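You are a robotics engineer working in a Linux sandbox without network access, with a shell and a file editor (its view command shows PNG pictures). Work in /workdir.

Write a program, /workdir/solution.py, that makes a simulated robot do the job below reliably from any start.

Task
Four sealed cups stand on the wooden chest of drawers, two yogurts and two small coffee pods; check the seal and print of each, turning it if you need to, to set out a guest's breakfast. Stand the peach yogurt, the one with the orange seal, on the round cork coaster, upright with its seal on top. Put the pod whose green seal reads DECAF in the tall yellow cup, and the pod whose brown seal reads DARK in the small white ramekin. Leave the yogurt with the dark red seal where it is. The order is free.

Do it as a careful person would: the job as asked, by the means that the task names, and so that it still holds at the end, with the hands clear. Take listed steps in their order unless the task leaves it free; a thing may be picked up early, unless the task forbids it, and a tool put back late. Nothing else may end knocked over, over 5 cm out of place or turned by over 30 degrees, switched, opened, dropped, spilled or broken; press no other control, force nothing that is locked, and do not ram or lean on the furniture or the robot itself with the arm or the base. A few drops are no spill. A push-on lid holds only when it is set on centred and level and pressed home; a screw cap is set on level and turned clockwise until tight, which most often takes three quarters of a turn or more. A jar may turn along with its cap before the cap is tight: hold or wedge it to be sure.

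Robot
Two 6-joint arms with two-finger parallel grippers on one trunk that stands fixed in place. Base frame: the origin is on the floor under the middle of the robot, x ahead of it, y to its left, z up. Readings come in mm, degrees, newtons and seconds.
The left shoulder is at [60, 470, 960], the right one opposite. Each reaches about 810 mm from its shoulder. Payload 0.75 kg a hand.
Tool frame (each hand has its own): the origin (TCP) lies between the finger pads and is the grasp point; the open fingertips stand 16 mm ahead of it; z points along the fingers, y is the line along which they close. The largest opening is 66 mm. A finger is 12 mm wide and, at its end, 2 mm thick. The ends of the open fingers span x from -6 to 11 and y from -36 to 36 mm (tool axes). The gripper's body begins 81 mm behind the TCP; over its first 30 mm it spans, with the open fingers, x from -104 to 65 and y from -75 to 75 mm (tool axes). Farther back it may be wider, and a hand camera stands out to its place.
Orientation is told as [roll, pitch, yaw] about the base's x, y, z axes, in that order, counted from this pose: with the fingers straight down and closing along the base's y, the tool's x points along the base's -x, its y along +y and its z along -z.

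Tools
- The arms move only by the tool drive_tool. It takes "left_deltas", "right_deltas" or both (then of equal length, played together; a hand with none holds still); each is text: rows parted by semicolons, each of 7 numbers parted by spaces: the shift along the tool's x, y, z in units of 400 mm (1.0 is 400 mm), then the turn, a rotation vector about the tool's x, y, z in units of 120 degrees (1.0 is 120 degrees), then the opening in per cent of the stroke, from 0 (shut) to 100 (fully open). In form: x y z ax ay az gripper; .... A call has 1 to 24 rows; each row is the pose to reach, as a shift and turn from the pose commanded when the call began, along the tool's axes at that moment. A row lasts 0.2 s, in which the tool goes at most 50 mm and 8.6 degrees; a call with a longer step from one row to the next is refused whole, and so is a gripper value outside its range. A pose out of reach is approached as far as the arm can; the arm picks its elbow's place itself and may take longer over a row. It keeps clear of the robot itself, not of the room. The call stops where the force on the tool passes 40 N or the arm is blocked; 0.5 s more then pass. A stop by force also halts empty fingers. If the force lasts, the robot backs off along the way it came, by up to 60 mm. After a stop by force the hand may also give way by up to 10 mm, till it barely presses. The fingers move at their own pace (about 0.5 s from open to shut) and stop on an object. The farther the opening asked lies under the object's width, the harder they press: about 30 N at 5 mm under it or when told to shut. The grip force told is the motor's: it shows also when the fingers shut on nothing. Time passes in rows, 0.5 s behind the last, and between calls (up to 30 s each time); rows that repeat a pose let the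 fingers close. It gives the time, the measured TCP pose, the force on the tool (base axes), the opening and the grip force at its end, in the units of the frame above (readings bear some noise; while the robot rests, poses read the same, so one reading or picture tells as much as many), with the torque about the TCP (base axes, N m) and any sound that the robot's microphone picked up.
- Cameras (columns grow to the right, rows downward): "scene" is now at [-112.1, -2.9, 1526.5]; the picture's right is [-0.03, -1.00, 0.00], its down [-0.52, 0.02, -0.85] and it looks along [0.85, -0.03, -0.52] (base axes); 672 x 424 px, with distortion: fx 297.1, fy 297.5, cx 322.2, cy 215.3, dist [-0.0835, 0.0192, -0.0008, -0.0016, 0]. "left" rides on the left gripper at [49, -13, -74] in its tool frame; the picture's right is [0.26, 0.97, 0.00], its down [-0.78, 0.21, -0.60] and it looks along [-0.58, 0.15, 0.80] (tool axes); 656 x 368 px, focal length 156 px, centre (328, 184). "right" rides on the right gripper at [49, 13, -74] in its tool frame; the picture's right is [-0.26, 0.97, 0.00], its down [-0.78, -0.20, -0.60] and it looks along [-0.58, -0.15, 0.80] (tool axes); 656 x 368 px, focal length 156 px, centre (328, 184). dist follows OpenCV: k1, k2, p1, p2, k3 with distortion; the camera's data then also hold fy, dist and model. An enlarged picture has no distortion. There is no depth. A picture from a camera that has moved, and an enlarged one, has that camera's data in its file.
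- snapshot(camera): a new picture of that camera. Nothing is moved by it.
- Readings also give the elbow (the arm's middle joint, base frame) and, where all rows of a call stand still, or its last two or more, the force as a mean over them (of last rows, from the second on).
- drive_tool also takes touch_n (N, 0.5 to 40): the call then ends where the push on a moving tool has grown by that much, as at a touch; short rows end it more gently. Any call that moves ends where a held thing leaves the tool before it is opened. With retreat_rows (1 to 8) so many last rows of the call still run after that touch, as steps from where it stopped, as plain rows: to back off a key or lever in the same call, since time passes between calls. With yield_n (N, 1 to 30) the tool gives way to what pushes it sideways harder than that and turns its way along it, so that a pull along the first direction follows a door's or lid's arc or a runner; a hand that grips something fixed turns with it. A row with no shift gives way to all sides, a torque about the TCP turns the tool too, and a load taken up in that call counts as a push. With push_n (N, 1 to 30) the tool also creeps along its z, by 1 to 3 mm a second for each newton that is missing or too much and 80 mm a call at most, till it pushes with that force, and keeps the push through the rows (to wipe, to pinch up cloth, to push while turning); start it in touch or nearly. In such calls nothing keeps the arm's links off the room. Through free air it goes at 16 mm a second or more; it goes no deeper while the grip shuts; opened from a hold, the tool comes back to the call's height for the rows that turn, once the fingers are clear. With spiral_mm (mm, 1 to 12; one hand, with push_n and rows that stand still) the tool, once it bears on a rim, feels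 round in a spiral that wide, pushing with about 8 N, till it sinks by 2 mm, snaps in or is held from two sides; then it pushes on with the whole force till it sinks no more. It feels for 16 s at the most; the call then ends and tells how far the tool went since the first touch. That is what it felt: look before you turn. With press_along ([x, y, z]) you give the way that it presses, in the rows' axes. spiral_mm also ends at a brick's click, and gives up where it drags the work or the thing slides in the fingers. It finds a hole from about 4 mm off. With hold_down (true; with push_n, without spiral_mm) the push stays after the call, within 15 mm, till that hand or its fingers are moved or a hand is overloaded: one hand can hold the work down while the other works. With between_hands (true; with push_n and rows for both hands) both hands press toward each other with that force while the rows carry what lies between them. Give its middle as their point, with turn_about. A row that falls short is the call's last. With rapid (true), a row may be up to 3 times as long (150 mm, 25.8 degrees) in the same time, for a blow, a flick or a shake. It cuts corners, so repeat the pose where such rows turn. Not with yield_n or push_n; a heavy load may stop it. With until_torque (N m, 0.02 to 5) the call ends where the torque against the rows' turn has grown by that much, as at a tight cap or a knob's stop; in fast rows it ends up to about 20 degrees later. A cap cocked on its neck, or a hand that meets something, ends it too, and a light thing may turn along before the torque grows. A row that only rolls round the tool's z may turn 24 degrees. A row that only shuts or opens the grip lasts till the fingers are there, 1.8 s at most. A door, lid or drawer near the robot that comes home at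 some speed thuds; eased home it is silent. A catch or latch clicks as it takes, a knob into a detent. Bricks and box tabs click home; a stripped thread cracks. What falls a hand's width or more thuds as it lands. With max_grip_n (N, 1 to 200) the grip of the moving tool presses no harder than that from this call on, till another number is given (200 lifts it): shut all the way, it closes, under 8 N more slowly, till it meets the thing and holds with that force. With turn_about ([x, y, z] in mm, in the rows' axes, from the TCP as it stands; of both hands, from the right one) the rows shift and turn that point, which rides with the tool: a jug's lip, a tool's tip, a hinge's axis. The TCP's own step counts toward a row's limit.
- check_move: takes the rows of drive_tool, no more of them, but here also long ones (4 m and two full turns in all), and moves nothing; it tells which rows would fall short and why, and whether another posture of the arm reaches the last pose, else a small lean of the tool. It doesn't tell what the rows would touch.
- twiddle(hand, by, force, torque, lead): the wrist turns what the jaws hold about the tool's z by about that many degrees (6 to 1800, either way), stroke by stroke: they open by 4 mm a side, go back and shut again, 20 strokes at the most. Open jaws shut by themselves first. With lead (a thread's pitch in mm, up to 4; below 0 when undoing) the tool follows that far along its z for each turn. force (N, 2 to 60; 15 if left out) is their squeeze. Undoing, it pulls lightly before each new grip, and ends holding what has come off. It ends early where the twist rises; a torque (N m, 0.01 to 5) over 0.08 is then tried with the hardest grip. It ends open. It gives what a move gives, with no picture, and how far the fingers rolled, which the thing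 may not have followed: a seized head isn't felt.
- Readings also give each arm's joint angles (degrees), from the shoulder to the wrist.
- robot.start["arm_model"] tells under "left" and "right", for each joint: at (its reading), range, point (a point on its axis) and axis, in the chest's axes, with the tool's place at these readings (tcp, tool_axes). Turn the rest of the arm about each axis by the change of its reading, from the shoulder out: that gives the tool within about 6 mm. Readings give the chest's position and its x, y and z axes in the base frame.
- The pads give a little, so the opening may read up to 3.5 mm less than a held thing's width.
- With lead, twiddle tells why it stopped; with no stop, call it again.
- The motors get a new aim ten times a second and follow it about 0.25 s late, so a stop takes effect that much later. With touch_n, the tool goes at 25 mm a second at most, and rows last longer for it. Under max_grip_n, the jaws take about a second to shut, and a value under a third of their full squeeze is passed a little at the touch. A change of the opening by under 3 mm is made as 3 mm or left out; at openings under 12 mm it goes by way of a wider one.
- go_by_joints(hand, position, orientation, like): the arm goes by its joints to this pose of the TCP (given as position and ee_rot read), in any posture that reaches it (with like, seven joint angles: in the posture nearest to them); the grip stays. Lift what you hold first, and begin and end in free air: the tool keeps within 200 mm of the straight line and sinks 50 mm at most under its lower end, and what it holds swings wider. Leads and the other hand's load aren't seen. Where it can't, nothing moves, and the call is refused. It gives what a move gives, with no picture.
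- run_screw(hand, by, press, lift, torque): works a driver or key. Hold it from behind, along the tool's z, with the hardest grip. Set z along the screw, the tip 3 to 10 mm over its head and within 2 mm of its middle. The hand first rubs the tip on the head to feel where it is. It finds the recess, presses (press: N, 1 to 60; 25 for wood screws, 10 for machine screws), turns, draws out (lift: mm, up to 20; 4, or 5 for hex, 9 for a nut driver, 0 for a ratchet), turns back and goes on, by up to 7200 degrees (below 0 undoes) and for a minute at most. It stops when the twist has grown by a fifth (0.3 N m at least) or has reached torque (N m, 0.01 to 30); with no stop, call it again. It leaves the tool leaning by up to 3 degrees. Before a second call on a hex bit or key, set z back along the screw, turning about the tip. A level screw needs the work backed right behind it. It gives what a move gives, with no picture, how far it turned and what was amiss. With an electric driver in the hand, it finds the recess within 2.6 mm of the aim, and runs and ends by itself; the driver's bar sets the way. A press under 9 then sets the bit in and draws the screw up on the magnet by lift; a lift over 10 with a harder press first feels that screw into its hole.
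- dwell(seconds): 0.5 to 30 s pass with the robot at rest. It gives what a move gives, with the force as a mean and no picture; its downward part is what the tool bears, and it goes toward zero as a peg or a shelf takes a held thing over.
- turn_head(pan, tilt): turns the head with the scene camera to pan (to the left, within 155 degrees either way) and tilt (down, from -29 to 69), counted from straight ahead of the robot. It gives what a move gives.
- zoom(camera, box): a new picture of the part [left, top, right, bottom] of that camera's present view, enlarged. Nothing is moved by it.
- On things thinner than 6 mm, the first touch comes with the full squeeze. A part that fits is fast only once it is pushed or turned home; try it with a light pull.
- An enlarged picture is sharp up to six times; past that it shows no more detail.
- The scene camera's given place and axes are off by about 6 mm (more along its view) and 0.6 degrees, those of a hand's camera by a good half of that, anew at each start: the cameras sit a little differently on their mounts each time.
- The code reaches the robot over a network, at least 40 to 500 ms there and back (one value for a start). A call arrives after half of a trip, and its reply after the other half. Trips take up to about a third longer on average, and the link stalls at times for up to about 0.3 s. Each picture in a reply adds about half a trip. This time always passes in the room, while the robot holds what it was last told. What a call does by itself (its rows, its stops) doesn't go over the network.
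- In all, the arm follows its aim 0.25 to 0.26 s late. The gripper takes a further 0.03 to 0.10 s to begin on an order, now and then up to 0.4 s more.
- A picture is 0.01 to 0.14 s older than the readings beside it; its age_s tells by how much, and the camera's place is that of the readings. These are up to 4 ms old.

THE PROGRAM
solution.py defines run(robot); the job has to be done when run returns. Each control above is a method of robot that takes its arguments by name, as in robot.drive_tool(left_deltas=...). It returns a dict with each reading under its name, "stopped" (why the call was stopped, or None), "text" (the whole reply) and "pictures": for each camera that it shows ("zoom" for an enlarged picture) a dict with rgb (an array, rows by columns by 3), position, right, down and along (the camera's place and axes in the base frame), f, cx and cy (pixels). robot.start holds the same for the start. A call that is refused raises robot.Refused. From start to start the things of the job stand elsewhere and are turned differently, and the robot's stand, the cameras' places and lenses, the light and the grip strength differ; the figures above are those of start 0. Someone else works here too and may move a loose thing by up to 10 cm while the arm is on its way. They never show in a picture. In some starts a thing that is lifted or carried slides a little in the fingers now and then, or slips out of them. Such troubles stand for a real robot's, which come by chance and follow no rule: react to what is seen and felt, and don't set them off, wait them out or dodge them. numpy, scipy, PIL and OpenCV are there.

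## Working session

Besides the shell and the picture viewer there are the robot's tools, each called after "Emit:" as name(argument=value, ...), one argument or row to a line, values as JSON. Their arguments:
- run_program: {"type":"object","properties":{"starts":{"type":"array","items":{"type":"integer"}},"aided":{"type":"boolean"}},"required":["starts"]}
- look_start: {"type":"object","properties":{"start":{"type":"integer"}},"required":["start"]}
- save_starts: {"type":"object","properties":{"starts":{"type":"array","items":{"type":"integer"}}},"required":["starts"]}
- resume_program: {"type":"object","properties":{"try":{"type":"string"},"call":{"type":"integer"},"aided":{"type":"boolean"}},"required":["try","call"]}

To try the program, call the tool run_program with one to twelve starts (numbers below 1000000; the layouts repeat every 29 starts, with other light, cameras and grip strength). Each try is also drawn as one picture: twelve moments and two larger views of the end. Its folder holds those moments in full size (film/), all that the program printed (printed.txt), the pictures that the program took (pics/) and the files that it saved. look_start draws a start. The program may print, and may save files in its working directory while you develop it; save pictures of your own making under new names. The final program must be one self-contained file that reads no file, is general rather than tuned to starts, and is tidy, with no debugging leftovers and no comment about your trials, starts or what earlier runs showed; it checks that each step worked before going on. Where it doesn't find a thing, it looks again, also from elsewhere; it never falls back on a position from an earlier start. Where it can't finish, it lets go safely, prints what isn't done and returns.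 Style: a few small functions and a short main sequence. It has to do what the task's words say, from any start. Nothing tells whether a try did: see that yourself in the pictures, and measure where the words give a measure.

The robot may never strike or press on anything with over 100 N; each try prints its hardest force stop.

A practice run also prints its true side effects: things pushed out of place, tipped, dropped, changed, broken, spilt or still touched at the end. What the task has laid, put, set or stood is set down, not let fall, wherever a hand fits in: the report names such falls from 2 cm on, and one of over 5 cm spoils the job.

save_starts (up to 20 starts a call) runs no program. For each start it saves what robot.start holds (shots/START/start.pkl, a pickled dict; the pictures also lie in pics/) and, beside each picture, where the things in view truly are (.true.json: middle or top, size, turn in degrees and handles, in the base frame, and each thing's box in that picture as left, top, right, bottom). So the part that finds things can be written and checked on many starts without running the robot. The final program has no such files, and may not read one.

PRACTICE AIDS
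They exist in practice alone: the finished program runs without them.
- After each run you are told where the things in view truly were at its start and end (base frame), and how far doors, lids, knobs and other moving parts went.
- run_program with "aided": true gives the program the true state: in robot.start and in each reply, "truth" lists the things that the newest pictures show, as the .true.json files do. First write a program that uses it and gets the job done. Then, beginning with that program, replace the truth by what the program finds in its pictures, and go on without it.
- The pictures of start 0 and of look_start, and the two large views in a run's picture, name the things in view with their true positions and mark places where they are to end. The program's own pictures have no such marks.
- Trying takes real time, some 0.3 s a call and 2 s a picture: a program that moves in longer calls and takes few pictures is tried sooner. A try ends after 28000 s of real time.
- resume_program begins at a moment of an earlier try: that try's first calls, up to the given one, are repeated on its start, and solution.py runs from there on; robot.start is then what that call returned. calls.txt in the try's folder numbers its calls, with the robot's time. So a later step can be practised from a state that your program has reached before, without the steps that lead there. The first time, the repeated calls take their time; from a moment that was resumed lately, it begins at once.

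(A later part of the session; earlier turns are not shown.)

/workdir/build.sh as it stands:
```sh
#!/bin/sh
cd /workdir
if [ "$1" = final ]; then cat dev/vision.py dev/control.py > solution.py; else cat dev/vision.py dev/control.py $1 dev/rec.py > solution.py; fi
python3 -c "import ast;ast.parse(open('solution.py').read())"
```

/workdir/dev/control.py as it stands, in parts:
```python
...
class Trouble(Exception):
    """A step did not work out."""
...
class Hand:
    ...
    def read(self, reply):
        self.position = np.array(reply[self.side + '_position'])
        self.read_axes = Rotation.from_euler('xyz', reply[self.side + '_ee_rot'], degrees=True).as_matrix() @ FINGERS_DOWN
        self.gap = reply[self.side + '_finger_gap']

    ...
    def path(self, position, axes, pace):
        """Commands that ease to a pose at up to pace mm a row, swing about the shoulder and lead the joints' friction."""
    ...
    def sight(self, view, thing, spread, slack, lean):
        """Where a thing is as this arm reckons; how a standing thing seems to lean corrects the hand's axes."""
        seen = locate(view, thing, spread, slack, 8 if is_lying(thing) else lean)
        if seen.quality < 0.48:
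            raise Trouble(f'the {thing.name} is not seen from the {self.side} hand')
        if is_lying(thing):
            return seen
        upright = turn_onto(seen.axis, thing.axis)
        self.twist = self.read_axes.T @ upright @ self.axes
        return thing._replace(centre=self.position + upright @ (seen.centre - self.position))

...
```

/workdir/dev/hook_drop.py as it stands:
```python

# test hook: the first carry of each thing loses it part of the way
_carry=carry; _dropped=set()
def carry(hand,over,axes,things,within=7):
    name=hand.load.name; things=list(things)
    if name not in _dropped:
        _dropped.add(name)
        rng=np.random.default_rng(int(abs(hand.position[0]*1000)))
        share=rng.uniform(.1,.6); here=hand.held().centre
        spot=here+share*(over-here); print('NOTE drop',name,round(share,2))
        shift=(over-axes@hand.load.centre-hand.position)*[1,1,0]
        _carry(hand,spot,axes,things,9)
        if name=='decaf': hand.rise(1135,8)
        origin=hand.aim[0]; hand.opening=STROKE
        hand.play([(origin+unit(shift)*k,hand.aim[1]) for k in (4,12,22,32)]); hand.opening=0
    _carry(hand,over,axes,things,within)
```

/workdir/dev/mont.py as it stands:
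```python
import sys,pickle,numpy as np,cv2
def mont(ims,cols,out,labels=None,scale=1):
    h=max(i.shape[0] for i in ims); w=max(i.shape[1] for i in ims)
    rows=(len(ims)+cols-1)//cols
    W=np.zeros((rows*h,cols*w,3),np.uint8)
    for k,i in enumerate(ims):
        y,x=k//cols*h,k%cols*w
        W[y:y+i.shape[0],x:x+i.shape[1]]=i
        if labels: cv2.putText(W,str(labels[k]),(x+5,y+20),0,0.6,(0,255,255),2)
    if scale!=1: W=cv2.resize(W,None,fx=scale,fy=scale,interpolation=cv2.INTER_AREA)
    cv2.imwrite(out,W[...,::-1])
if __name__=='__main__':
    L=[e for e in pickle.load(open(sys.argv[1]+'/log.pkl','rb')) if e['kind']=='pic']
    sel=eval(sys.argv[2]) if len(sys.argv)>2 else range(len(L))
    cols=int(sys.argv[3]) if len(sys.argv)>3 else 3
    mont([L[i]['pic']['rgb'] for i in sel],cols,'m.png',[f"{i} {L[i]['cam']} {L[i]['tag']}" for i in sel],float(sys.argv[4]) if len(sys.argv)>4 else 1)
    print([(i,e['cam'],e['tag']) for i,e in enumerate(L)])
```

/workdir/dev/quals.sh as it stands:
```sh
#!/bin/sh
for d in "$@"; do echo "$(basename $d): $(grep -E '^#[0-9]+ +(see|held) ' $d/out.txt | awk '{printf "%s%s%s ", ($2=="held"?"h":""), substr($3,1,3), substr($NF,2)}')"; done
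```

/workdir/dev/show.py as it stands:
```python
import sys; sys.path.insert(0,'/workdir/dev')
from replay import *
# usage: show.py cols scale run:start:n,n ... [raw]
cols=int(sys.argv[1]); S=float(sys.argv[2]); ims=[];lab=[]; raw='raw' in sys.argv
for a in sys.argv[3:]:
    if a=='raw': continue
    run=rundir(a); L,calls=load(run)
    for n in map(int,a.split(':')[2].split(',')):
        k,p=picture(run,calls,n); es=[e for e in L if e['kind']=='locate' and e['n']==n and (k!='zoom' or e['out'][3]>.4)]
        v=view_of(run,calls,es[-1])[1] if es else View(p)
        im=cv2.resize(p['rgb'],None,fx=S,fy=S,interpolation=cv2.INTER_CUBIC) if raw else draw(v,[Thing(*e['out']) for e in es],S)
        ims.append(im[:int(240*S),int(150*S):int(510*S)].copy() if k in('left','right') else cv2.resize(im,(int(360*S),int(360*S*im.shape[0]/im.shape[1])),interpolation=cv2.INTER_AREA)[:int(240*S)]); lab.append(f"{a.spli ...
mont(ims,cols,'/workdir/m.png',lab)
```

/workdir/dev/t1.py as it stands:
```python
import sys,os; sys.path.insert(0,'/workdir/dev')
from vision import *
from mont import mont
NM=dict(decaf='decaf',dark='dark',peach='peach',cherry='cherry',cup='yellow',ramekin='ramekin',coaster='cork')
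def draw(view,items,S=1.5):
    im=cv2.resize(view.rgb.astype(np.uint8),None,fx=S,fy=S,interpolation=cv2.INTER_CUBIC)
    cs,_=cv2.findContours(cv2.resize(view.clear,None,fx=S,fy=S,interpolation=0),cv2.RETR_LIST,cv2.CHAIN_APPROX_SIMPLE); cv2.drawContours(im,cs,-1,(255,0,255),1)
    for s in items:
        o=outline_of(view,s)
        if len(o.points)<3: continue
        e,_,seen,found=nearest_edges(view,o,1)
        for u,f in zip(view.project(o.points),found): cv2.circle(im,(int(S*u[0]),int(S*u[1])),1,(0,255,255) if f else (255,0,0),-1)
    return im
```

```bash
cd /workdir && sed -n '/^#86 SURVEY/,/^#107/p' runs/017_start2014/out.txt | cut -c1-140 | head -32; grep -E "held decaf" runs/017_start2011/out.txt runs/017_start2012/out.txt | cut -c1-140
```

```text
#86 SURVEY dark(378,-18)0.78 peac(358,82)0.82 cher(492,-97)0.87 cup(512,89)0.77 rame(366,-18)0.96 coas(348,258)1.00
#87   see peach [ 359.1   78.3 1030.6] moved [ 1.1 -3.5 -1.8] lean 1.8 q 0.88
#87       twist [-1.8 -0.6  0.5] [ 362.4   78.9 1031.4]
#88      glide l [ 322.  132. 1065.] miss [-1.2 -1.7 -1.5] gap 66.0
#89   see peach [ 362.3   79.4 1034.8] moved [-0.1  0.5  3.4] lean 0.9 q 0.79
#89       twist [-1.9  0.3  0.8] [ 362.1   79.9 1033.7]
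#90      glide l [ 344.  104. 1042.] miss [-1.8 -1.  -1. ] gap 66.0
#91   see peach [ 361.    79.5 1033.3] moved [-1.1 -0.4 -0.4] lean 0.5 q 0.48
#91       twist [-2.2  0.5  1.1] [ 361.1   79.6 1033.1]
#92         T peach [362.0, 80.0, 1033.0] 0
#92      glide l [ 358.   84. 1024.] miss [-0.1  0.6  0. ] gap 66.0
#93         T peach [362.0, 78.0, 1033.0] 0
#93   grip 0 gap 58.1
#94         T peach [359.0, 83.0, 1052.0] 11
#94      glide l [ 358.   82. 1057.] miss [ 0.  -0.2  1.7] gap 61.1
#95         T peach [347.0, 257.0, 1052.0] 10
#95      glide l [ 347.  257. 1057.] miss [ 0.9 -0.4  0.8] gap 61.1
#96   held peach [ 350.8  255.7 1050.9] moved [  1.4   0.7 -14.3] lean 7.6 q 0.63
#96   see coaster [ 320.8  291.3 1012.6] moved [-29.5  36.6   8.9] lean 0.5 q 0.27
#96 TROUBLE sight the coaster is not seen from the left hand
#97         T peach [348.0, 260.0, 1070.0] 11
#97      glide l [ 346.  257. 1075.] miss [-1.  -2.4  0.7] gap 61.1
#98         T peach [359.0, 82.0, 1069.0] 11
#98      glide l [ 358.   82. 1075.] miss [0.  0.  2.2] gap 61.1
#102 SURVEY dark(378,-18)0.79 cher(492,-97)0.89 cup(513,89)0.63 rame(366,-18)0.99 coas(376,237)0.96
#103         T peach [359.0, 83.0, 1066.0] 11
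#103      glide l [ 358.   82. 1073.] miss [-0.2 -0.6  3.1] gap 61.1
#104         T peach [359.0, 82.0, 1037.0] 10
#104      glide l [ 358.   82. 1042.] miss [-0.6 -0.1  1.1] gap 61.1
#105         T peach [358.0, 84.0, 1034.0] 3
#105   grip 66 gap 66.0
#106         T peach [362.0, 83.0, 1033.0] 0
runs/017_start2011/out.txt:#37   held decaf [ 569.4   88.4 1117.9] moved [ -1.6  -0.8 -16.6] lean 3.1 q 0.15
runs/017_start2011/out.txt:#39   held decaf [ 610.2   64.4 1136.5] moved [-0.1 -0.2  0.1] lean 1.1 q 0.30
runs/017_start2012/out.txt:#23   held decaf [ 545.1   80.9 1141.6] moved [0.7 2.3 9.6] lean 11.9 q 0.33
runs/017_start2012/out.txt:#25   held decaf [ 567.8   12.2 1125. ] moved [ 2.5 -0.8 -6.5] lean 3.8 q 0.26
```

```bash
cd /workdir && python3 dev/show.py 3 1.4 017:2014:91,96 017:2011:37,39 017:2012:23,25
```

```text
(no output)
```

View /workdir/m.png

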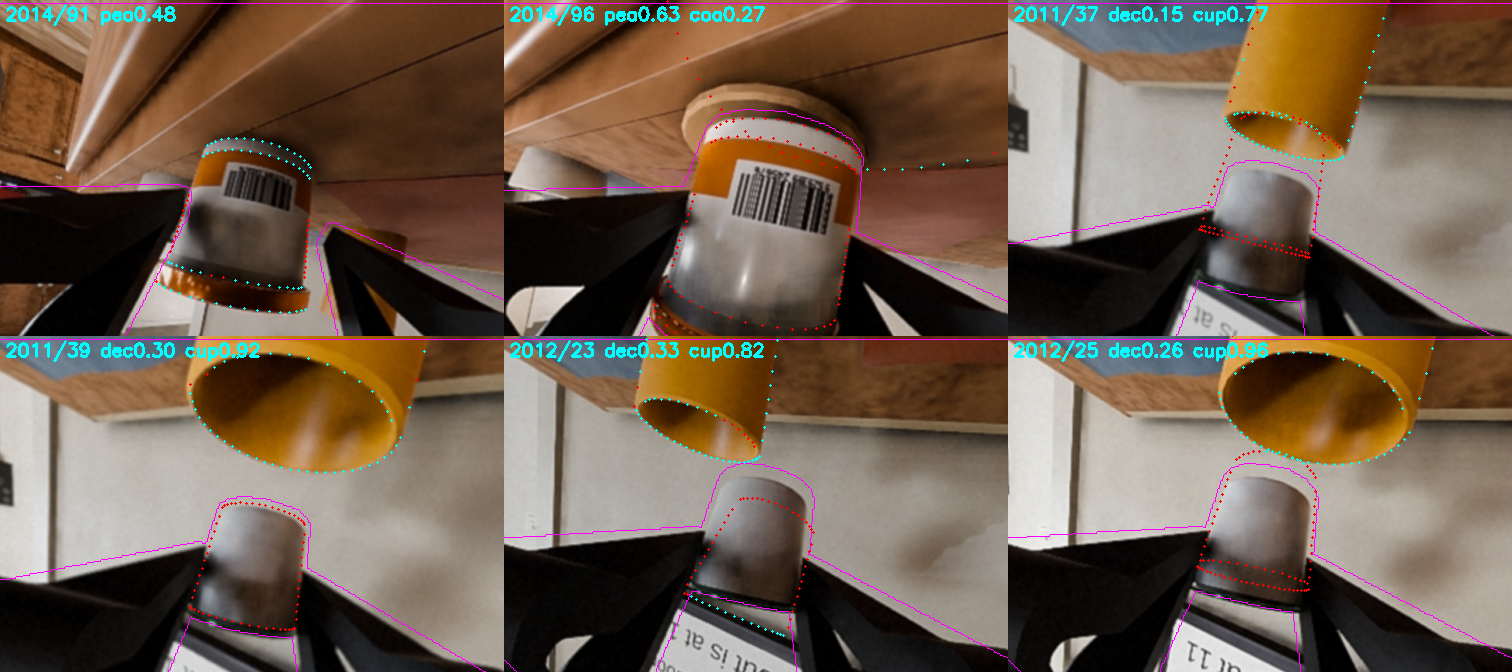

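```bash
cd /workdir && cat dev/replay.py | head -50; for n in decaf dark peach cup ramekin coaster; do echo -n "$n: "; grep -h -E "^#[0-9]+ +see $n " runs/01[1-7]*/out.txt | awk '{print $NF}' | sort -n | head -14 | tr '\n' ' '; echo " of $(grep -h -E "^#[0-9]+ +see $n " runs/01[1-7]*/out.txt | wc -l)"; done; grep -E "^#[0-9]+ +see " runs/01[1-7]*/out.txt | awk '$NF<0.62' | cut -c1-150
```

```text
import sys,os,json,glob; sys.path.insert(0,'/workdir/dev')
import pickle,numpy as np,cv2
from vision import *
from mont import mont
from t1 import draw
def rundir(a):
    a=a.split(':'); return glob.glob(f'/workdir/runs/{int(a[0]):03d}_start'+(a[1] if len(a)>1 else '*'))[0]
def load(run):
    L=pickle.load(open(run+'/log.pkl','rb')); calls={e['n']:e for e in L if e['kind']=='call'}
    return L,calls
def picture(run,calls,n):
    (k,p),=calls[n]['pics'].items(); p=dict(p)
    files=sorted([f for f in glob.glob(run+'/pics/*.png') if not os.path.basename(f).startswith('000')],key=lambda f:int(os.path.basename(f).split('_')[0]))
    order=[m for m,c in calls.items() if c['pics']]
    f=files[order.index(n)-len(order)]; assert f.endswith(k+'.png'),(f,k)
    p['rgb']=cv2.imread(f)[...,::-1].copy(); return k,p
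def view_of(run,calls,e):
    k,p=picture(run,calls,e['n']); v=View(p,e['position'],e['axes']); v.clear=np.unpackbits(e['clear'])[:v.clear.size].reshape(v.clear.shape).copy(); return k,v
if __name__=='__main__':
    run=rundir(sys.argv[1]); L,calls=load(run)
    sel=eval(sys.argv[2]) if len(sys.argv)>2 else None
    ims=[];lab=[]
    for n,c in calls.items():
        if not c['pics']: continue
        k,p=picture(run,calls,n)
        if (sel is None and k in('scene','zoom')) or (sel is not None and n not in sel): continue
        es=[e for e in L if e['kind']=='locate' and e['n']==n]
        v=view_of(run,calls,es[-1])[1] if es else View(p)
        im=draw(v,[Thing(*e['out']) for e in es if k!='zoom' or e['out'][3]>.4],1.3)
        ims.append(im[:300,190:660].copy() if k in('left','right') and len(sys.argv)<5 else im); lab.append(f"{n} "+' '.join(f"{e['out'][0][:3]}{e['out'][3]:.2f}" for e in es if k!='zoom' or e['out'][3]>.4))
    cols=int(sys.argv[3]) if len(sys.argv)>3 else 4
    mont(ims,cols,'/workdir/m.png',lab,min(1,1700/cols/max(i.shape[1] for i in ims)))
decaf: 0.39 0.47 0.47 0.47 0.61 0.62 0.63 0.64 0.64 0.65 0.65 0.66 0.66 0.67  of 151
dark: 0.32 0.36 0.39 0.46 0.72 0.72 0.72 0.73 0.73 0.74 0.74 0.74 0.75 0.75  of 148
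peach: 0.00 0.48 0.60 0.62 0.63 0.65 0.66 0.68 0.68 0.68 0.70 0.71 0.71 0.71  of 125
cup: 0.21 0.24 0.52 0.54 0.58 0.66 0.72 0.73 0.73 0.74 0.77 0.77 0.77 0.78  of 83
ramekin: 0.29 0.71 0.79 0.79 0.79 0.80 0.81 0.81 0.84 0.84 0.84 0.85 0.85 0.85  of 86
coaster: 0.27 0.50 0.50 0.52 0.56 0.57 0.62 0.70 0.70 0.71 0.73 0.74 0.77 0.77  of 79
runs/011_start18/out.txt:#43   see decaf [ 322.8 -208.1 1009.6] moved [ -9.6 -36.4 -11.4] lean 4.3 q 0.47
runs/011_start18/out.txt:#55   see decaf [ 346.9 -134.8 1024.6] moved [14.6  3.4  3.6] lean 8.4 q 0.39
runs/011_start18/out.txt:#67   see decaf [ 349.  -203.1 1004.1] moved [ 16.9 -30.3 -16.9] lean 6.6 q 0.47
runs/011_start18/out.txt:#79   see decaf [ 319.4 -138.  1016.1] moved [-12.6  11.2  -4.9] lean 5.9 q 0.47
runs/012_start23/out.txt:#76   see coaster [ 357.8  159.9 1007.9] moved [ 5.9 -5.3  9. ] lean 0.1 q 0.57
runs/012_start23/out.txt:#79   see coaster [ 356.   159.2 1008.5] moved [-1.7 -0.7  0.6] lean 0.1 q 0.52
runs/013_start1057/out.txt:#70   see peach [ 361.1   79.1 1033.2] moved [-1.3 -0.5 -0.3] lean 0.5 q 0.60
runs/015_start1071/out.txt:#142   see coaster [ 343.1  204.1 1013.8] moved [-23.5  39.   11.9] lean 5.7 q 0.50
runs/015_start1071/out.txt:#149   see coaster [ 360.8  217.1 1010.4] moved [16.1 14.6 -0.1] lean 1.3 q 0.50
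runs/015_start1071/out.txt:#170   see peach [ 379.2  205.6 1028.3] moved [0. 0. 0.] lean 0.0 q 0.00
runs/015_start1071/out.txt:#181   see dark [ 386.3  -54.5 1020.3] moved [ 22.  -12.4  -0.7] lean 3.3 q 0.46
runs/015_start1071/out.txt:#181   see cherry [ 540.7 -158.4 1040.9] moved [ 46.6 -52.2   8.5] lean 2.2 q 0.55
runs/015_start1071/out.txt:#181   see cup [ 547.3   40.2 1051.2] moved [ 37.5 -17.9   8.4] lean 2.0 q 0.54
runs/015_start1071/out.txt:#184   see dark [ 371.   -15.2 1023.8] moved [ 6.7 27.   2.8] lean 1.5 q 0.39
runs/015_start1071/out.txt:#184   see cup [ 526.    70.9 1048.3] moved [16.2 12.8  5.6] lean 1.8 q 0.58
runs/015_start1071/out.txt:#195   see dark [ 374.8  -79.2 1018.9] moved [ 10.5 -37.1  -2.1] lean 2.3 q 0.32
runs/015_start1071/out.txt:#195   see cherry [ 548.3 -148.  1041. ] moved [ 54.1 -41.9   8.6] lean 0.4 q 0.41
runs/015_start1071/out.txt:#195   see cup [ 559.5   38.2 1046.7] moved [ 49.3 -19.7   3.9] lean 0.8 q 0.52
runs/015_start1071/out.txt:#198   see dark [ 374.9  -19.7 1021.2] moved [10.6 22.4  0.2] lean 0.9 q 0.36
runs/015_start1072/out.txt:#14   see decaf [ 343.   297.4 1018.7] moved [ 1.1 -4.8  0.2] lean 0.3 q 0.61
runs/015_start1072/out.txt:#215   see coaster [352.8 188.8 984.7] moved [ 15.6 -10.2 -14. ] lean 4.9 q 0.56
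runs/017_start2010/out.txt:#24   see cup [ 466.4   64.8 1049.7] moved [-2.2 41.9 11.1] lean 2.3 q 0.24
runs/017_start2013/out.txt:#23   see cup [ 419.5   50.  1042.6] moved [-26.8  19.1  -1.5] lean 1.8 q 0.21
runs/017_start2013/out.txt:#85   see ramekin [386.5  -4.2 998.6] moved [-43.4  12.5 -18.9] lean 1.9 q 0.29
runs/017_start2014/out.txt:#91   see peach [ 361.    79.5 1033.3] moved [-1.1 -0.4 -0.4] lean 0.5 q 0.48
runs/017_start2014/out.txt:#96   see coaster [ 320.8  291.3 1012.6] moved [-29.5  36.6   8.9] lean 0.5 q 0.27
```

```bash
cd /workdir && python3 dev/show.py 3 1.4 012:23:76,79 013:1057:70 017:2014:143,145 016:2006:76 2>&1 | tail -3; grep -E "see coaster" runs/01[2367]*/out.txt | awk '$NF<0.8' | cut -c1-150
```

```text
runs/012_start23/out.txt:#76   see coaster [ 357.8  159.9 1007.9] moved [ 5.9 -5.3  9. ] lean 0.1 q 0.57
runs/012_start23/out.txt:#79   see coaster [ 356.   159.2 1008.5] moved [-1.7 -0.7  0.6] lean 0.1 q 0.52
runs/012_start25/out.txt:#79   see coaster [ 377.1  185.1 1006.7] moved [-0.2  1.7  2.7] lean 0.3 q 0.71
runs/012_start26/out.txt:#74   see coaster [ 374.1  179.2 1008.3] moved [3.8 0.1 5.1] lean 0.2 q 0.78
runs/017_start2014/out.txt:#96   see coaster [ 320.8  291.3 1012.6] moved [-29.5  36.6   8.9] lean 0.5 q 0.27
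runs/017_start2014/out.txt:#133   see coaster [ 373.   235.7 1004.3] moved [ 0.  -0.   0.5] lean 0.7 q 0.77
```

```bash
cd /workdir && python3 dev/show.py 3 1.4 012:23:76,79 012:25:79 017:2014:133 016:2006:76 013:1057:70
```

```text
(no output)
```

View /workdir/m.png

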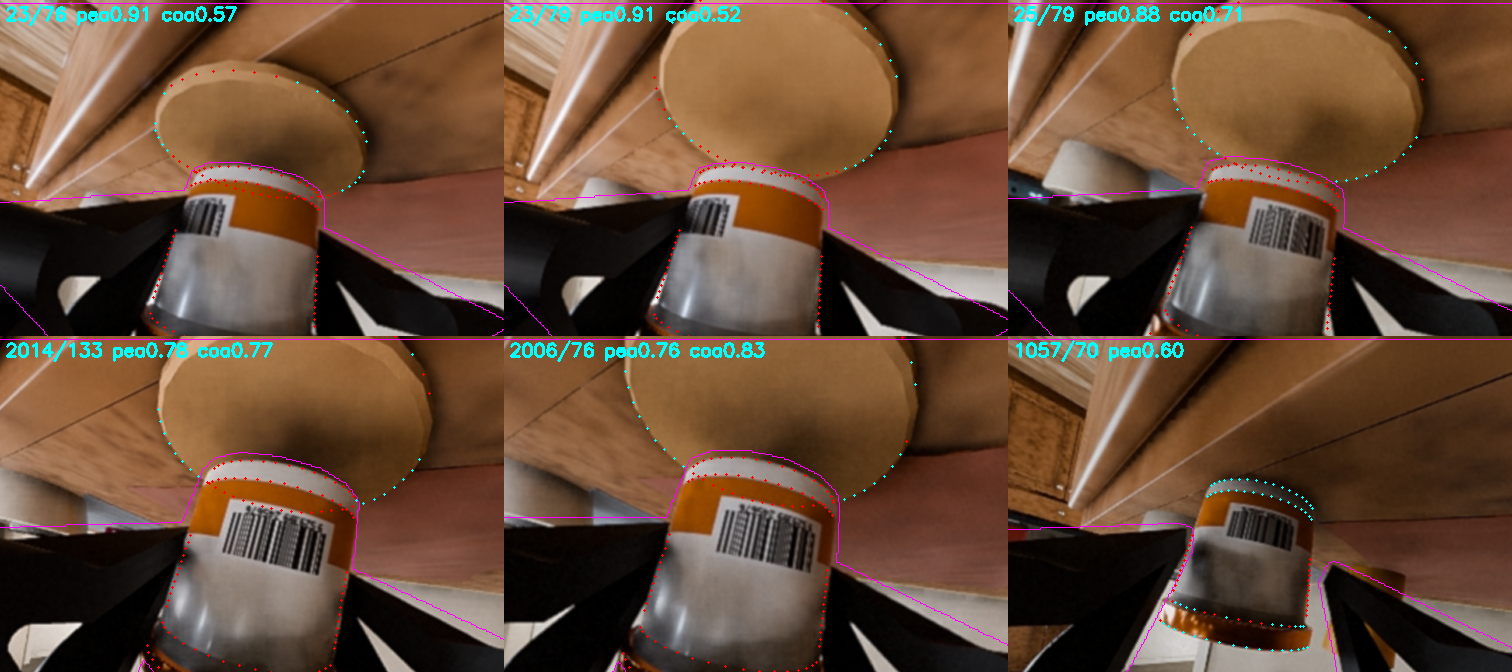

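```bash
cd /workdir && python3 - <<'E'
p='dev/control.py'; s=open(p).read()
a="""        if seen.quality < 0.48:
            raise Trouble(f'the {thing.name} is not seen from"""
assert s.count(a)==1
s=s.replace(a,"""        surprise = np.linalg.norm(seen.centre - thing.centre)
        if seen.quality < min(0.5, 0.3 + 0.012 * surprise):
            raise Trouble(f'the {thing.name} is not seen from""")
open(p,'w').write(s)
E
./build.sh && cp dev/control.py dev/control_v7.py
```

```text
(no output)
```

Emit:
run_program(
  starts=[2015,2016,2017,2018,2019,2020,2021,2022],
)

```text
start 2015: the program ran to its end; ended at 199 s after 103 calls; force stops 0; side effects: none; picture: runs/018_start2015/film.png
truly, at the start (base frame, mm): peach yogurt cup middle [360.0, 80.0, 1033.0], turned 90.0 degrees; cork coaster middle [373.0, 180.0, 1004.0], turned 90.0 degrees; decaf coffee pod middle [355.0, 260.0, 1021.0], turned 90.0 degrees; yellow child cup middle [520.0, 53.0, 1043.0], turned -12.0 degrees; dark coffee pod middle [342.0, -108.0, 1021.0], turned -7.0 degrees; ramekin middle [370.0, -20.0, 1021.0], turned 90.0 degrees; orange napkin middle [528.0, 229.0, 1001.0], its own corners [[389.0, 370.0, 1001.0], [386.0, 100.0, 1001.0], [659.0, 92.0, 1001.0], [662.0, 363.0, 1001.0]], 100% lying open; pantry right door middle [305.0, 766.0, 1044.0], turned to 0.0 degrees (shut 0.0, open 100.0); cherry yogurt cup middle [500.0, -100.0, 1033.0], turned 90.0 degrees
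truly, at the end (base frame, mm): peach yogurt cup middle [370.0, 177.0, 1039.0], turned 91.0 degrees; cork coaster middle [373.0, 180.0, 1004.0], turned 90.0 degrees; yellow child cup middle [520.0, 55.0, 1043.0], turned -15.0 degrees; dark coffee pod middle [375.0, -19.0, 1026.0], turned -2.0 degrees; ramekin middle [370.0, -20.0, 1021.0], turned 91.0 degrees; orange napkin middle [528.0, 229.0, 1001.0], its own corners [[389.0, 370.0, 1001.0], [386.0, 100.0, 1001.0], [659.0, 92.0, 1001.0], [662.0, 363.0, 1001.0]], 100% lying open; cherry yogurt cup middle [500.0, -100.0, 1033.0], turned 90.0 degrees; pantry right door middle [305.0, 766.0, 1044.0], turned to 0.0 degrees (shut 0.0, open 100.0); blue napkin middle [528.0, -111.0, 1000.0], its own corners [[389.0, 31.0, 1001.0], [386.0, -240.0, 1001.0], [659.0, -248.0, 1002.0], [662.0, 23.0, 1002.0]], 100% lying open
truly, parts that move: pantry right door turns from 0 (shut) to 100 (open) degrees: 0 at the start, 0 to 0 on the way, 0 at the end; linen chest top drawer slides from 0 (shut) to 280 (open) mm: 0 at the start, 0 to 0 on the way, 0 at the end; linen chest second drawer slides from 0 (shut) to 280 (open) mm: -0 at the start, -0 to -0 on the way, -0 at the end

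start 2016: the program ran to its end; ended at 178 s after 103 calls; force stops 0; side effects: none; picture: runs/018_start2016/film.png
truly, at the start (base frame, mm): peach yogurt cup middle [360.0, 180.0, 1033.0], turned 90.0 degrees; cork coaster middle [373.0, 280.0, 1004.0], turned 90.0 degrees; decaf coffee pod middle [355.0, 398.0, 1021.0], turned 154.0 degrees; yellow child cup middle [480.0, 141.0, 1043.0], turned 21.0 degrees; dark coffee pod middle [352.0, -113.0, 1021.0], turned -85.0 degrees; ramekin middle [362.0, 78.0, 1021.0], turned -174.0 degrees; orange napkin middle [528.0, 329.0, 1001.0], its own corners [[389.0, 470.0, 1001.0], [386.0, 200.0, 1001.0], [659.0, 192.0, 1001.0], [662.0, 463.0, 1001.0]], 100% lying open; pantry right door middle [305.0, 866.0, 1044.0], turned to 0.0 degrees (shut 0.0, open 100.0); linen chest top drawer middle [424.0, 160.0, 862.0], slid to 0.0 (shut 0.0, open 280.0)
truly, at the end (base frame, mm): peach yogurt cup middle [372.0, 281.0, 1039.0], turned 109.0 degrees; cork coaster middle [374.0, 280.0, 1004.0], turned 90.0 degrees; decaf coffee pod middle [481.0, 144.0, 1026.0], turned 132.0 degrees; yellow child cup middle [480.0, 141.0, 1043.0], turned 21.0 degrees; dark coffee pod middle [366.0, 82.0, 1026.0], turned -75.0 degrees; ramekin middle [362.0, 77.0, 1021.0], turned -173.0 degrees; orange napkin middle [528.0, 329.0, 1001.0], its own corners [[389.0, 470.0, 1001.0], [386.0, 200.0, 1001.0], [659.0, 192.0, 1001.0], [662.0, 463.0, 1001.0]], 100% lying open; linen chest top drawer middle [424.0, 160.0, 862.0], slid to 0.0 (shut 0.0, open 280.0)
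truly, parts that move: pantry right door turns from 0 (shut) to 100 (open) degrees: 0 at the start, 0 to 0 on the way, 0 at the end; linen chest top drawer slides from 0 (shut) to 280 (open) mm: 0 at the start, 0 to 0 on the way, 0 at the end; linen chest second drawer slides from 0 (shut) to 280 (open) mm: -0 at the start, -0 to -0 on the way, -0 at the end

start 2017: the program ran to its end; ended at 195 s after 109 calls; force stops 0; side effects: none; picture: runs/018_start2017/film.png
truly, at the start (base frame, mm): peach yogurt cup middle [360.0, 80.0, 1033.0], turned 90.0 degrees; cork coaster middle [373.0, 180.0, 1004.0], turned 90.0 degrees; decaf coffee pod middle [355.0, 260.0, 1021.0], turned 90.0 degrees; yellow child cup middle [543.0, 55.0, 1043.0], turned -33.0 degrees; dark coffee pod middle [347.0, -120.0, 1021.0], turned 68.0 degrees; ramekin middle [380.0, -25.0, 1021.0], turned 72.0 degrees; orange napkin middle [528.0, 229.0, 1001.0], its own corners [[389.0, 370.0, 1001.0], [386.0, 100.0, 1001.0], [659.0, 92.0, 1001.0], [662.0, 363.0, 1001.0]], 100% lying open; pantry right door middle [305.0, 766.0, 1044.0], turned to 0.0 degrees (shut 0.0, open 100.0); cherry yogurt cup middle [500.0, -100.0, 1033.0], turned 90.0 degrees
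truly, at the end (base frame, mm): peach yogurt cup middle [372.0, 182.0, 1039.0], turned 88.0 degrees; cork coaster middle [372.0, 180.0, 1004.0], turned 90.0 degrees; yellow child cup middle [547.0, 56.0, 1043.0], turned -34.0 degrees; dark coffee pod middle [377.0, -25.0, 1026.0], turned 71.0 degrees; ramekin middle [380.0, -25.0, 1021.0], turned 72.0 degrees; orange napkin middle [528.0, 229.0, 1001.0], its own corners [[389.0, 371.0, 1001.0], [386.0, 100.0, 1001.0], [659.0, 92.0, 1001.0], [662.0, 363.0, 1001.0]], 100% lying open; cherry yogurt cup middle [500.0, -100.0, 1033.0], turned 90.0 degrees; pantry right door middle [305.0, 766.0, 1044.0], turned to 0.0 degrees (shut 0.0, open 100.0); blue napkin middle [528.0, -111.0, 1000.0], its own corners [[389.0, 31.0, 1001.0], [386.0, -240.0, 1001.0], [659.0, -248.0, 1002.0], [662.0, 23.0, 1002.0]], 100% lying open
truly, parts that move: pantry right door turns from 0 (shut) to 100 (open) degrees: 0 at the start, 0 to 0 on the way, 0 at the end; linen chest top drawer slides from 0 (shut) to 280 (open) mm: 0 at the start, 0 to 0 on the way, 0 at the end; linen chest second drawer slides from 0 (shut) to 280 (open) mm: -0 at the start, -0 to -0 on the way, -0 at the end

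start 2018: the program ran to its end; ended at 175 s after 103 calls; force stops 0; side effects: none; picture: runs/018_start2018/film.png
truly, at the start (base frame, mm): peach yogurt cup middle [360.0, 80.0, 1033.0], turned 90.0 degrees; cork coaster middle [373.0, 180.0, 1004.0], turned 90.0 degrees; decaf coffee pod middle [355.0, 260.0, 1021.0], turned 90.0 degrees; yellow child cup middle [521.0, 32.0, 1043.0], turned -86.0 degrees; dark coffee pod middle [359.0, -125.0, 1021.0], turned -177.0 degrees; ramekin middle [370.0, -20.0, 1021.0], turned 90.0 degrees; orange napkin middle [528.0, 229.0, 1001.0], its own corners [[389.0, 370.0, 1001.0], [386.0, 100.0, 1001.0], [659.0, 92.0, 1001.0], [662.0, 363.0, 1001.0]], 100% lying open; pantry right door middle [305.0, 766.0, 1044.0], turned to 0.0 degrees (shut 0.0, open 100.0); cherry yogurt cup middle [500.0, -100.0, 1033.0], turned 90.0 degrees
truly, at the end (base frame, mm): peach yogurt cup middle [369.0, 179.0, 1039.0], turned 87.0 degrees; cork coaster middle [372.0, 180.0, 1004.0], turned 89.0 degrees; yellow child cup middle [522.0, 30.0, 1043.0], turned -85.0 degrees; dark coffee pod middle [373.0, -19.0, 1026.0], turned -170.0 degrees; ramekin middle [370.0, -20.0, 1021.0], turned 90.0 degrees; orange napkin middle [528.0, 229.0, 1001.0], its own corners [[389.0, 371.0, 1001.0], [386.0, 100.0, 1001.0], [659.0, 92.0, 1001.0], [662.0, 363.0, 1001.0]], 100% lying open; cherry yogurt cup middle [500.0, -100.0, 1033.0], turned 90.0 degrees; pantry right door middle [305.0, 766.0, 1044.0], turned to 0.0 degrees (shut 0.0, open 100.0); blue napkin middle [528.0, -111.0, 1000.0], its own corners [[389.0, 31.0, 1001.0], [386.0, -240.0, 1001.0], [659.0, -248.0, 1002.0], [662.0, 23.0, 1002.0]], 100% lying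 open
truly, parts that move: pantry right door turns from 0 (shut) to 100 (open) degrees: 0 at the start, 0 to 0 on the way, 0 at the end; linen chest top drawer slides from 0 (shut) to 280 (open) mm: 0 at the start, 0 to 0 on the way, 0 at the end; linen chest second drawer slides from 0 (shut) to 280 (open) mm: -0 at the start, -0 to -0 on the way, -0 at the end

start 2019: the program ran to its end; ended at 231 s after 112 calls; force stops 0; side effects: none; picture: runs/018_start2019/film.png
truly, at the start (base frame, mm): peach yogurt cup middle [360.0, -20.0, 1033.0], turned 90.0 degrees; cork coaster middle [373.0, 80.0, 1004.0], turned 90.0 degrees; decaf coffee pod middle [341.0, 188.0, 1021.0], turned 112.0 degrees; yellow child cup middle [510.0, -54.0, 1043.0], turned 102.0 degrees; dark coffee pod middle [341.0, -206.0, 1021.0], turned 111.0 degrees; ramekin middle [370.0, -120.0, 1021.0], turned 90.0 degrees; pantry right door middle [305.0, 666.0, 1044.0], turned to 0.0 degrees (shut 0.0, open 100.0); cherry yogurt cup middle [500.0, -200.0, 1033.0], turned 90.0 degrees; blue napkin middle [528.0, -211.0, 1000.0], its own corners [[389.0, -69.0, 1001.0], [386.0, -340.0, 1001.0], [659.0, -348.0, 1002.0], [662.0, -77.0, 1002.0]], 100% lying open
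truly, at the end (base frame, mm): peach yogurt cup middle [374.0, 78.0, 1039.0], turned 89.0 degrees; cork coaster middle [372.0, 78.0, 1004.0], turned 88.0 degrees; yellow child cup middle [511.0, -55.0, 1043.0], turned 102.0 degrees; dark coffee pod middle [372.0, -118.0, 1026.0], turned 117.0 degrees; ramekin middle [370.0, -120.0, 1021.0], turned 90.0 degrees; pantry right door middle [305.0, 666.0, 1044.0], turned to 0.0 degrees (shut 0.0, open 100.0); cherry yogurt cup middle [500.0, -200.0, 1033.0], turned 90.0 degrees; blue napkin middle [528.0, -211.0, 1000.0], its own corners [[389.0, -69.0, 1001.0], [386.0, -340.0, 1001.0], [659.0, -348.0, 1002.0], [662.0, -77.0, 1002.0]], 100% lying open; orange napkin middle [528.0, 128.0, 1001.0], its own corners [[388.0, 269.0, 1001.0], [387.0, -2.0, 1001.0], [660.0, -8.0, 1001.0], [661.0, 263.0, 1001.0]], 100% lying open
truly, parts that move: pantry right door turns from 0 (shut) to 100 (open) degrees: 0 at the start, 0 to 0 on the way, 0 at the end; linen chest top drawer slides from 0 (shut) to 280 (open) mm: 0 at the start, 0 to 0 on the way, 0 at the end; linen chest second drawer slides from 0 (shut) to 280 (open) mm: -0 at the start, -0 to -0 on the way, -0 at the end

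start 2020: the program ran to its end; ended at 186 s after 108 calls; force stops 0; side effects: none; picture: runs/018_start2020/film.png
truly, at the start (base frame, mm): peach yogurt cup middle [360.0, 80.0, 1033.0], turned 90.0 degrees; cork coaster middle [373.0, 180.0, 1004.0], turned 90.0 degrees; decaf coffee pod middle [355.0, 260.0, 1021.0], turned 90.0 degrees; yellow child cup middle [507.0, 66.0, 1043.0], turned 95.0 degrees; dark coffee pod middle [340.0, -133.0, 1021.0], turned 147.0 degrees; ramekin middle [383.0, -17.0, 1021.0], turned 2.0 degrees; orange napkin middle [528.0, 229.0, 1001.0], its own corners [[389.0, 371.0, 1001.0], [386.0, 100.0, 1001.0], [659.0, 92.0, 1001.0], [662.0, 363.0, 1001.0]], 100% lying open; pantry right door middle [305.0, 766.0, 1044.0], turned to 0.0 degrees (shut 0.0, open 100.0); cherry yogurt cup middle [500.0, -100.0, 1033.0], turned 90.0 degrees
truly, at the end (base frame, mm): peach yogurt cup middle [371.0, 186.0, 1039.0], turned 88.0 degrees; cork coaster middle [374.0, 178.0, 1003.0], turned 88.0 degrees; yellow child cup middle [508.0, 68.0, 1043.0], turned 96.0 degrees; dark coffee pod middle [382.0, -16.0, 1027.0], turned 153.0 degrees; ramekin middle [383.0, -17.0, 1021.0], turned 2.0 degrees; orange napkin middle [528.0, 228.0, 1001.0], its own corners [[389.0, 370.0, 1001.0], [387.0, 99.0, 1001.0], [659.0, 92.0, 1001.0], [662.0, 363.0, 1001.0]], 100% lying open; cherry yogurt cup middle [500.0, -100.0, 1033.0], turned 90.0 degrees; pantry right door middle [305.0, 766.0, 1044.0], turned to 0.0 degrees (shut 0.0, open 100.0); blue napkin middle [528.0, -111.0, 1000.0], its own corners [[389.0, 31.0, 1001.0], [386.0, -240.0, 1001.0], [659.0, -248.0, 1002.0], [662.0, 23.0, 1002.0]], 100% lying open
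truly, parts that move: pantry right door turns from 0 (shut) to 100 (open) degrees: 0 at the start, 0 to 0 on the way, 0 at the end; linen chest top drawer slides from 0 (shut) to 280 (open) mm: 0 at the start, 0 to 0 on the way, 0 at the end; linen chest second drawer slides from 0 (shut) to 280 (open) mm: -0 at the start, -0 to -0 on the way, -0 at the end

start 2021: the program ran to its end; ended at 226 s after 108 calls; force stops 0; side effects: none; picture: runs/018_start2021/film.png
truly, at the start (base frame, mm): peach yogurt cup middle [360.0, 80.0, 1033.0], turned 90.0 degrees; cork coaster middle [373.0, 180.0, 1004.0], turned 90.0 degrees; decaf coffee pod middle [352.0, 282.0, 1021.0], turned -33.0 degrees; yellow child cup middle [522.0, 75.0, 1043.0], turned -75.0 degrees; dark coffee pod middle [352.0, -160.0, 1021.0], turned 13.0 degrees; ramekin middle [379.0, -24.0, 1021.0], turned 95.0 degrees; orange napkin middle [528.0, 229.0, 1001.0], its own corners [[389.0, 371.0, 1001.0], [386.0, 100.0, 1001.0], [659.0, 92.0, 1001.0], [662.0, 363.0, 1001.0]], 100% lying open; pantry right door middle [305.0, 766.0, 1044.0], turned to 0.0 degrees (shut 0.0, open 100.0); cherry yogurt cup middle [500.0, -100.0, 1033.0], turned 90.0 degrees
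truly, at the end (base frame, mm): peach yogurt cup middle [373.0, 182.0, 1039.0], turned 95.0 degrees; cork coaster middle [373.0, 180.0, 1004.0], turned 91.0 degrees; yellow child cup middle [523.0, 75.0, 1043.0], turned -76.0 degrees; dark coffee pod middle [379.0, -25.0, 1027.0], turned 20.0 degrees; ramekin middle [379.0, -24.0, 1021.0], turned 95.0 degrees; orange napkin middle [528.0, 229.0, 1001.0], its own corners [[389.0, 370.0, 1001.0], [386.0, 100.0, 1001.0], [659.0, 92.0, 1001.0], [662.0, 363.0, 1001.0]], 100% lying open; cherry yogurt cup middle [500.0, -100.0, 1033.0], turned 90.0 degrees; pantry right door middle [305.0, 766.0, 1044.0], turned to 0.0 degrees (shut 0.0, open 100.0); blue napkin middle [528.0, -111.0, 1000.0], its own corners [[389.0, 31.0, 1001.0], [386.0, -240.0, 1001.0], [659.0, -248.0, 1002.0], [662.0, 23.0, 1002.0]], 100% lying open
truly, parts that move: pantry right door turns from 0 (shut) to 100 (open) degrees: 0 at the start, 0 to 0 on the way, 0 at the end; linen chest top drawer slides from 0 (shut) to 280 (open) mm: 0 at the start, 0 to 0 on the way, 0 at the end; linen chest second drawer slides from 0 (shut) to 280 (open) mm: -0 at the start, -0 to -0 on the way, -0 at the end

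start 2022: the program ran to its end; ended at 176 s after 103 calls; force stops 0; side effects: none; picture: runs/018_start2022/film.png
truly, at the start (base frame, mm): peach yogurt cup middle [360.0, 80.0, 1033.0], turned 90.0 degrees; cork coaster middle [359.0, 196.0, 1004.0], turned -163.0 degrees; decaf coffee pod middle [345.0, 305.0, 1021.0], turned 45.0 degrees; yellow child cup middle [520.0, 76.0, 1043.0], turned 106.0 degrees; dark coffee pod middle [347.0, -178.0, 1021.0], turned -149.0 degrees; ramekin middle [370.0, -63.0, 1021.0], turned -92.0 degrees; orange napkin middle [528.0, 229.0, 1001.0], its own corners [[389.0, 370.0, 1001.0], [386.0, 100.0, 1001.0], [659.0, 92.0, 1001.0], [662.0, 363.0, 1001.0]], 100% lying open; pantry right door middle [305.0, 766.0, 1044.0], turned to 0.0 degrees (shut 0.0, open 100.0); cherry yogurt cup middle [500.0, -100.0, 1033.0], turned 90.0 degrees
truly, at the end (base frame, mm): peach yogurt cup middle [356.0, 201.0, 1039.0], turned 81.0 degrees; cork coaster middle [357.0, 195.0, 1003.0], turned -162.0 degrees; yellow child cup middle [520.0, 75.0, 1043.0], turned 107.0 degrees; dark coffee pod middle [371.0, -63.0, 1026.0], turned -142.0 degrees; ramekin middle [370.0, -63.0, 1021.0], turned -92.0 degrees; orange napkin middle [528.0, 229.0, 1001.0], its own corners [[389.0, 370.0, 1001.0], [386.0, 100.0, 1001.0], [659.0, 92.0, 1001.0], [662.0, 363.0, 1001.0]], 100% lying open; cherry yogurt cup middle [500.0, -100.0, 1033.0], turned 90.0 degrees; pantry right door middle [305.0, 766.0, 1044.0], turned to 0.0 degrees (shut 0.0, open 100.0); blue napkin middle [528.0, -111.0, 1000.0], its own corners [[389.0, 31.0, 1001.0], [386.0, -240.0, 1001.0], [659.0, -248.0, 1002.0], [662.0, 23.0, 1002.0]], 100%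 lying open
truly, parts that move: pantry right door turns from 0 (shut) to 100 (open) degrees: 0 at the start, 0 to 0 on the way, 0 at the end; linen chest top drawer slides from 0 (shut) to 280 (open) mm: 0 at the start, 0 to 0 on the way, 0 at the end; linen chest second drawer slides from 0 (shut) to 280 (open) mm: -0 at the start, -0 to -0 on the way, -0 at the end
```

```bash
cd /workdir && cat runs/018*/printed.txt | grep -v '^$'; dev/quals.sh runs/018* && cat > dev/ends.py <<'E'
import sys,glob,os; sys.path.insert(0,'/workdir/dev')
import cv2,numpy as np
from mont import mont
ims=[];lab=[]
for d in sorted(sum([glob.glob(a) for a in sys.argv[1:]],[])):
    z=sorted(glob.glob(d+'/pics/*_zoom.png'),key=lambda f:int(os.path.basename(f).split('_')[0]))[-3:][::-1]
    row=[cv2.imread(f)[...,::-1] for f in z]
    ims.append(np.concatenate([cv2.resize(i,(int(i.shape[1]*190/i.shape[0]),190),interpolation=cv2.INTER_AREA) for i in row],1)); lab.append(d.split('start')[-1])
mont(ims,2,'/workdir/m.png',lab,min(1,1800/2/max(i.shape[1] for i in ims)))
E
python3 dev/ends.py 'runs/018*'
```

```text
018_start2015: dec.93 dec.92 dec.63 hdec.70 cup.96 hdec.58 cup.92 dar.95 dar.90 dar.80 hdar.65 ram.89 hdar.67 ram.89 pea.81 pea.81 pea.87 hpea.82 coa.00 hpea.80 coa.91 
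018_start2016: dec.95 dec.88 dec.89 hdec.78 cup.90 hdec.71 cup.93 dar.98 dar.76 dar.96 hdar.79 ram.91 hdar.76 ram.89 pea.73 pea.81 pea.84 hpea.85 coa.94 hpea.90 coa.95 
018_start2017: dec.93 dec.91 dec.72 hdec.51 cup.87 hdec.45 cup.98 dar.92 dar.89 dar.77 hdar.77 ram.91 hdar.68 ram.85 pea.91 pea.85 pea.88 hpea.90 coa.94 hpea.91 coa.00 
018_start2018: dec.89 dec.63 dec.75 hdec.52 cup.94 hdec.54 cup.88 dar.64 dar.89 dar.81 hdar.67 ram.89 hdar.64 ram.93 pea.74 pea.77 pea.83 hpea.87 coa.91 hpea.87 coa.00 
018_start2019: dec.96 dec.73 dec.75 hdec.53 cup.86 hdec.12 cup.00 dar.82 dar.81 dar.71 hdar.59 ram.89 hdar.56 ram.91 pea.85 pea.93 pea.80 hpea.77 coa.93 hpea.79 coa.93 
018_start2020: dec.91 dec.87 dec.82 hdec.35 cup.75 hdec.29 cup.93 dar.98 dar.95 dar.84 hdar.62 ram.88 hdar.64 ram.89 pea.89 pea.84 pea.90 hpea.75 coa.96 hpea.86 coa.97 
018_start2021: dec.96 dec.87 dec.61 hdec.53 cup.90 hdec.57 cup.85 dar.83 dar.79 dar.69 hdar.61 ram.80 hdar.66 ram.79 pea.79 pea.75 pea.80 hpea.82 coa.95 hpea.81 coa.95 
018_start2022: dec.94 dec.90 dec.66 hdec.72 cup.91 hdec.65 cup.84 dar.94 dar.89 dar.80 hdar.75 ram.88 hdar.78 ram.87 pea.80 pea.81 pea.76 hpea.94 coa.92 hpea.93 coa.96 
```

View /workdir/m.png

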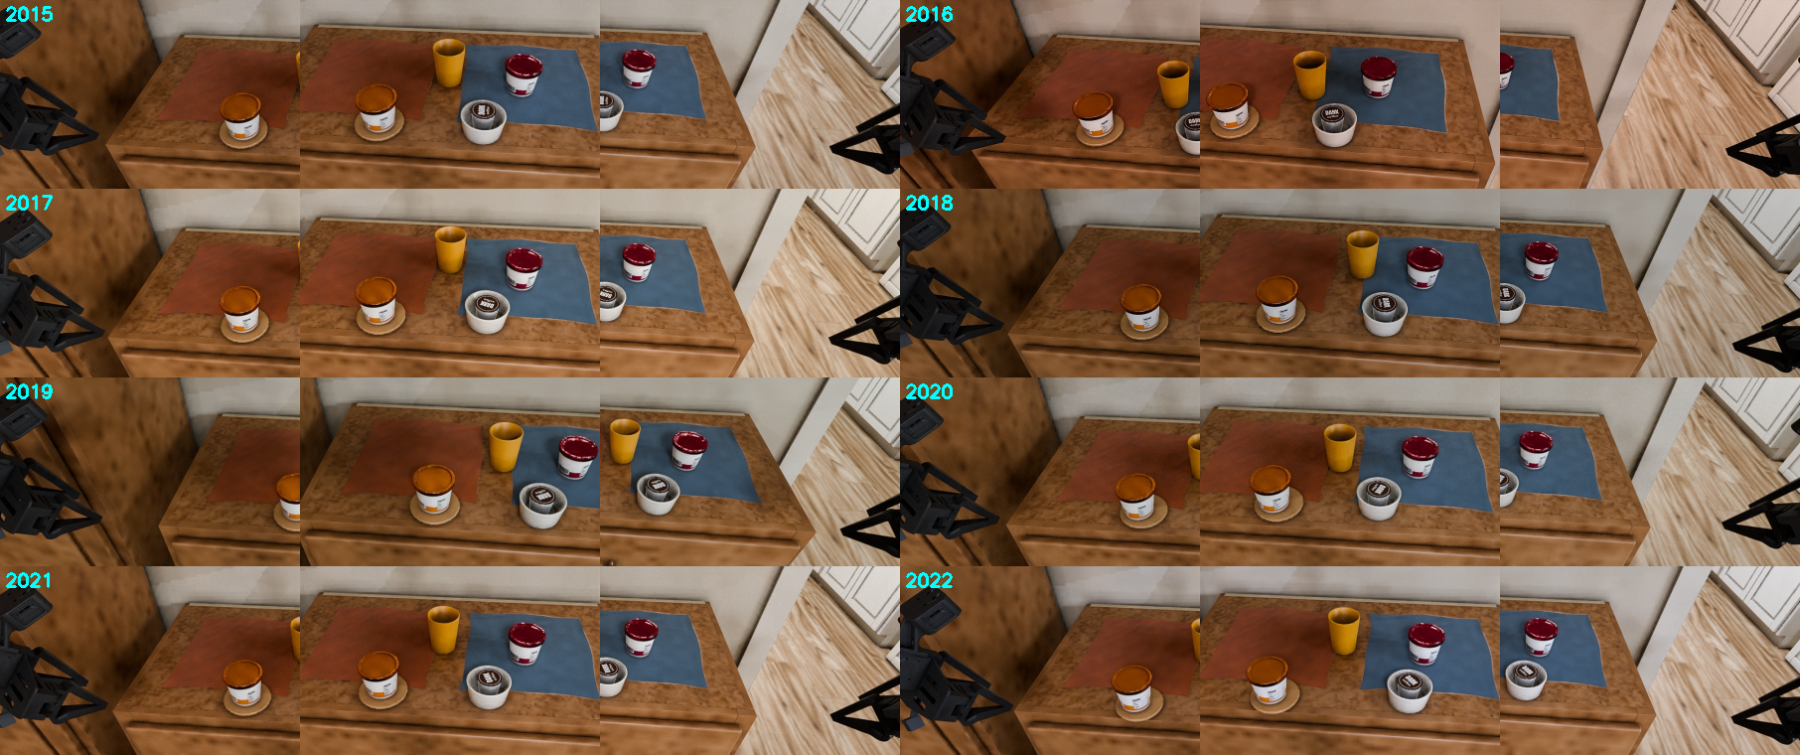

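```bash
cd /workdir && ./build.sh dev/hook_drop.py && tail -c 200 solution.py
```

```text
_LOG,open('log.pkl','wb')); open('out.txt','w').write('\n'.join(_OUT)+'\n')
        _bi.print('\n'.join(l[:160] for l in _OUT if any(k in l for k in('NOTE','TROUBLE','CRASH','Not done','not done'))))
```

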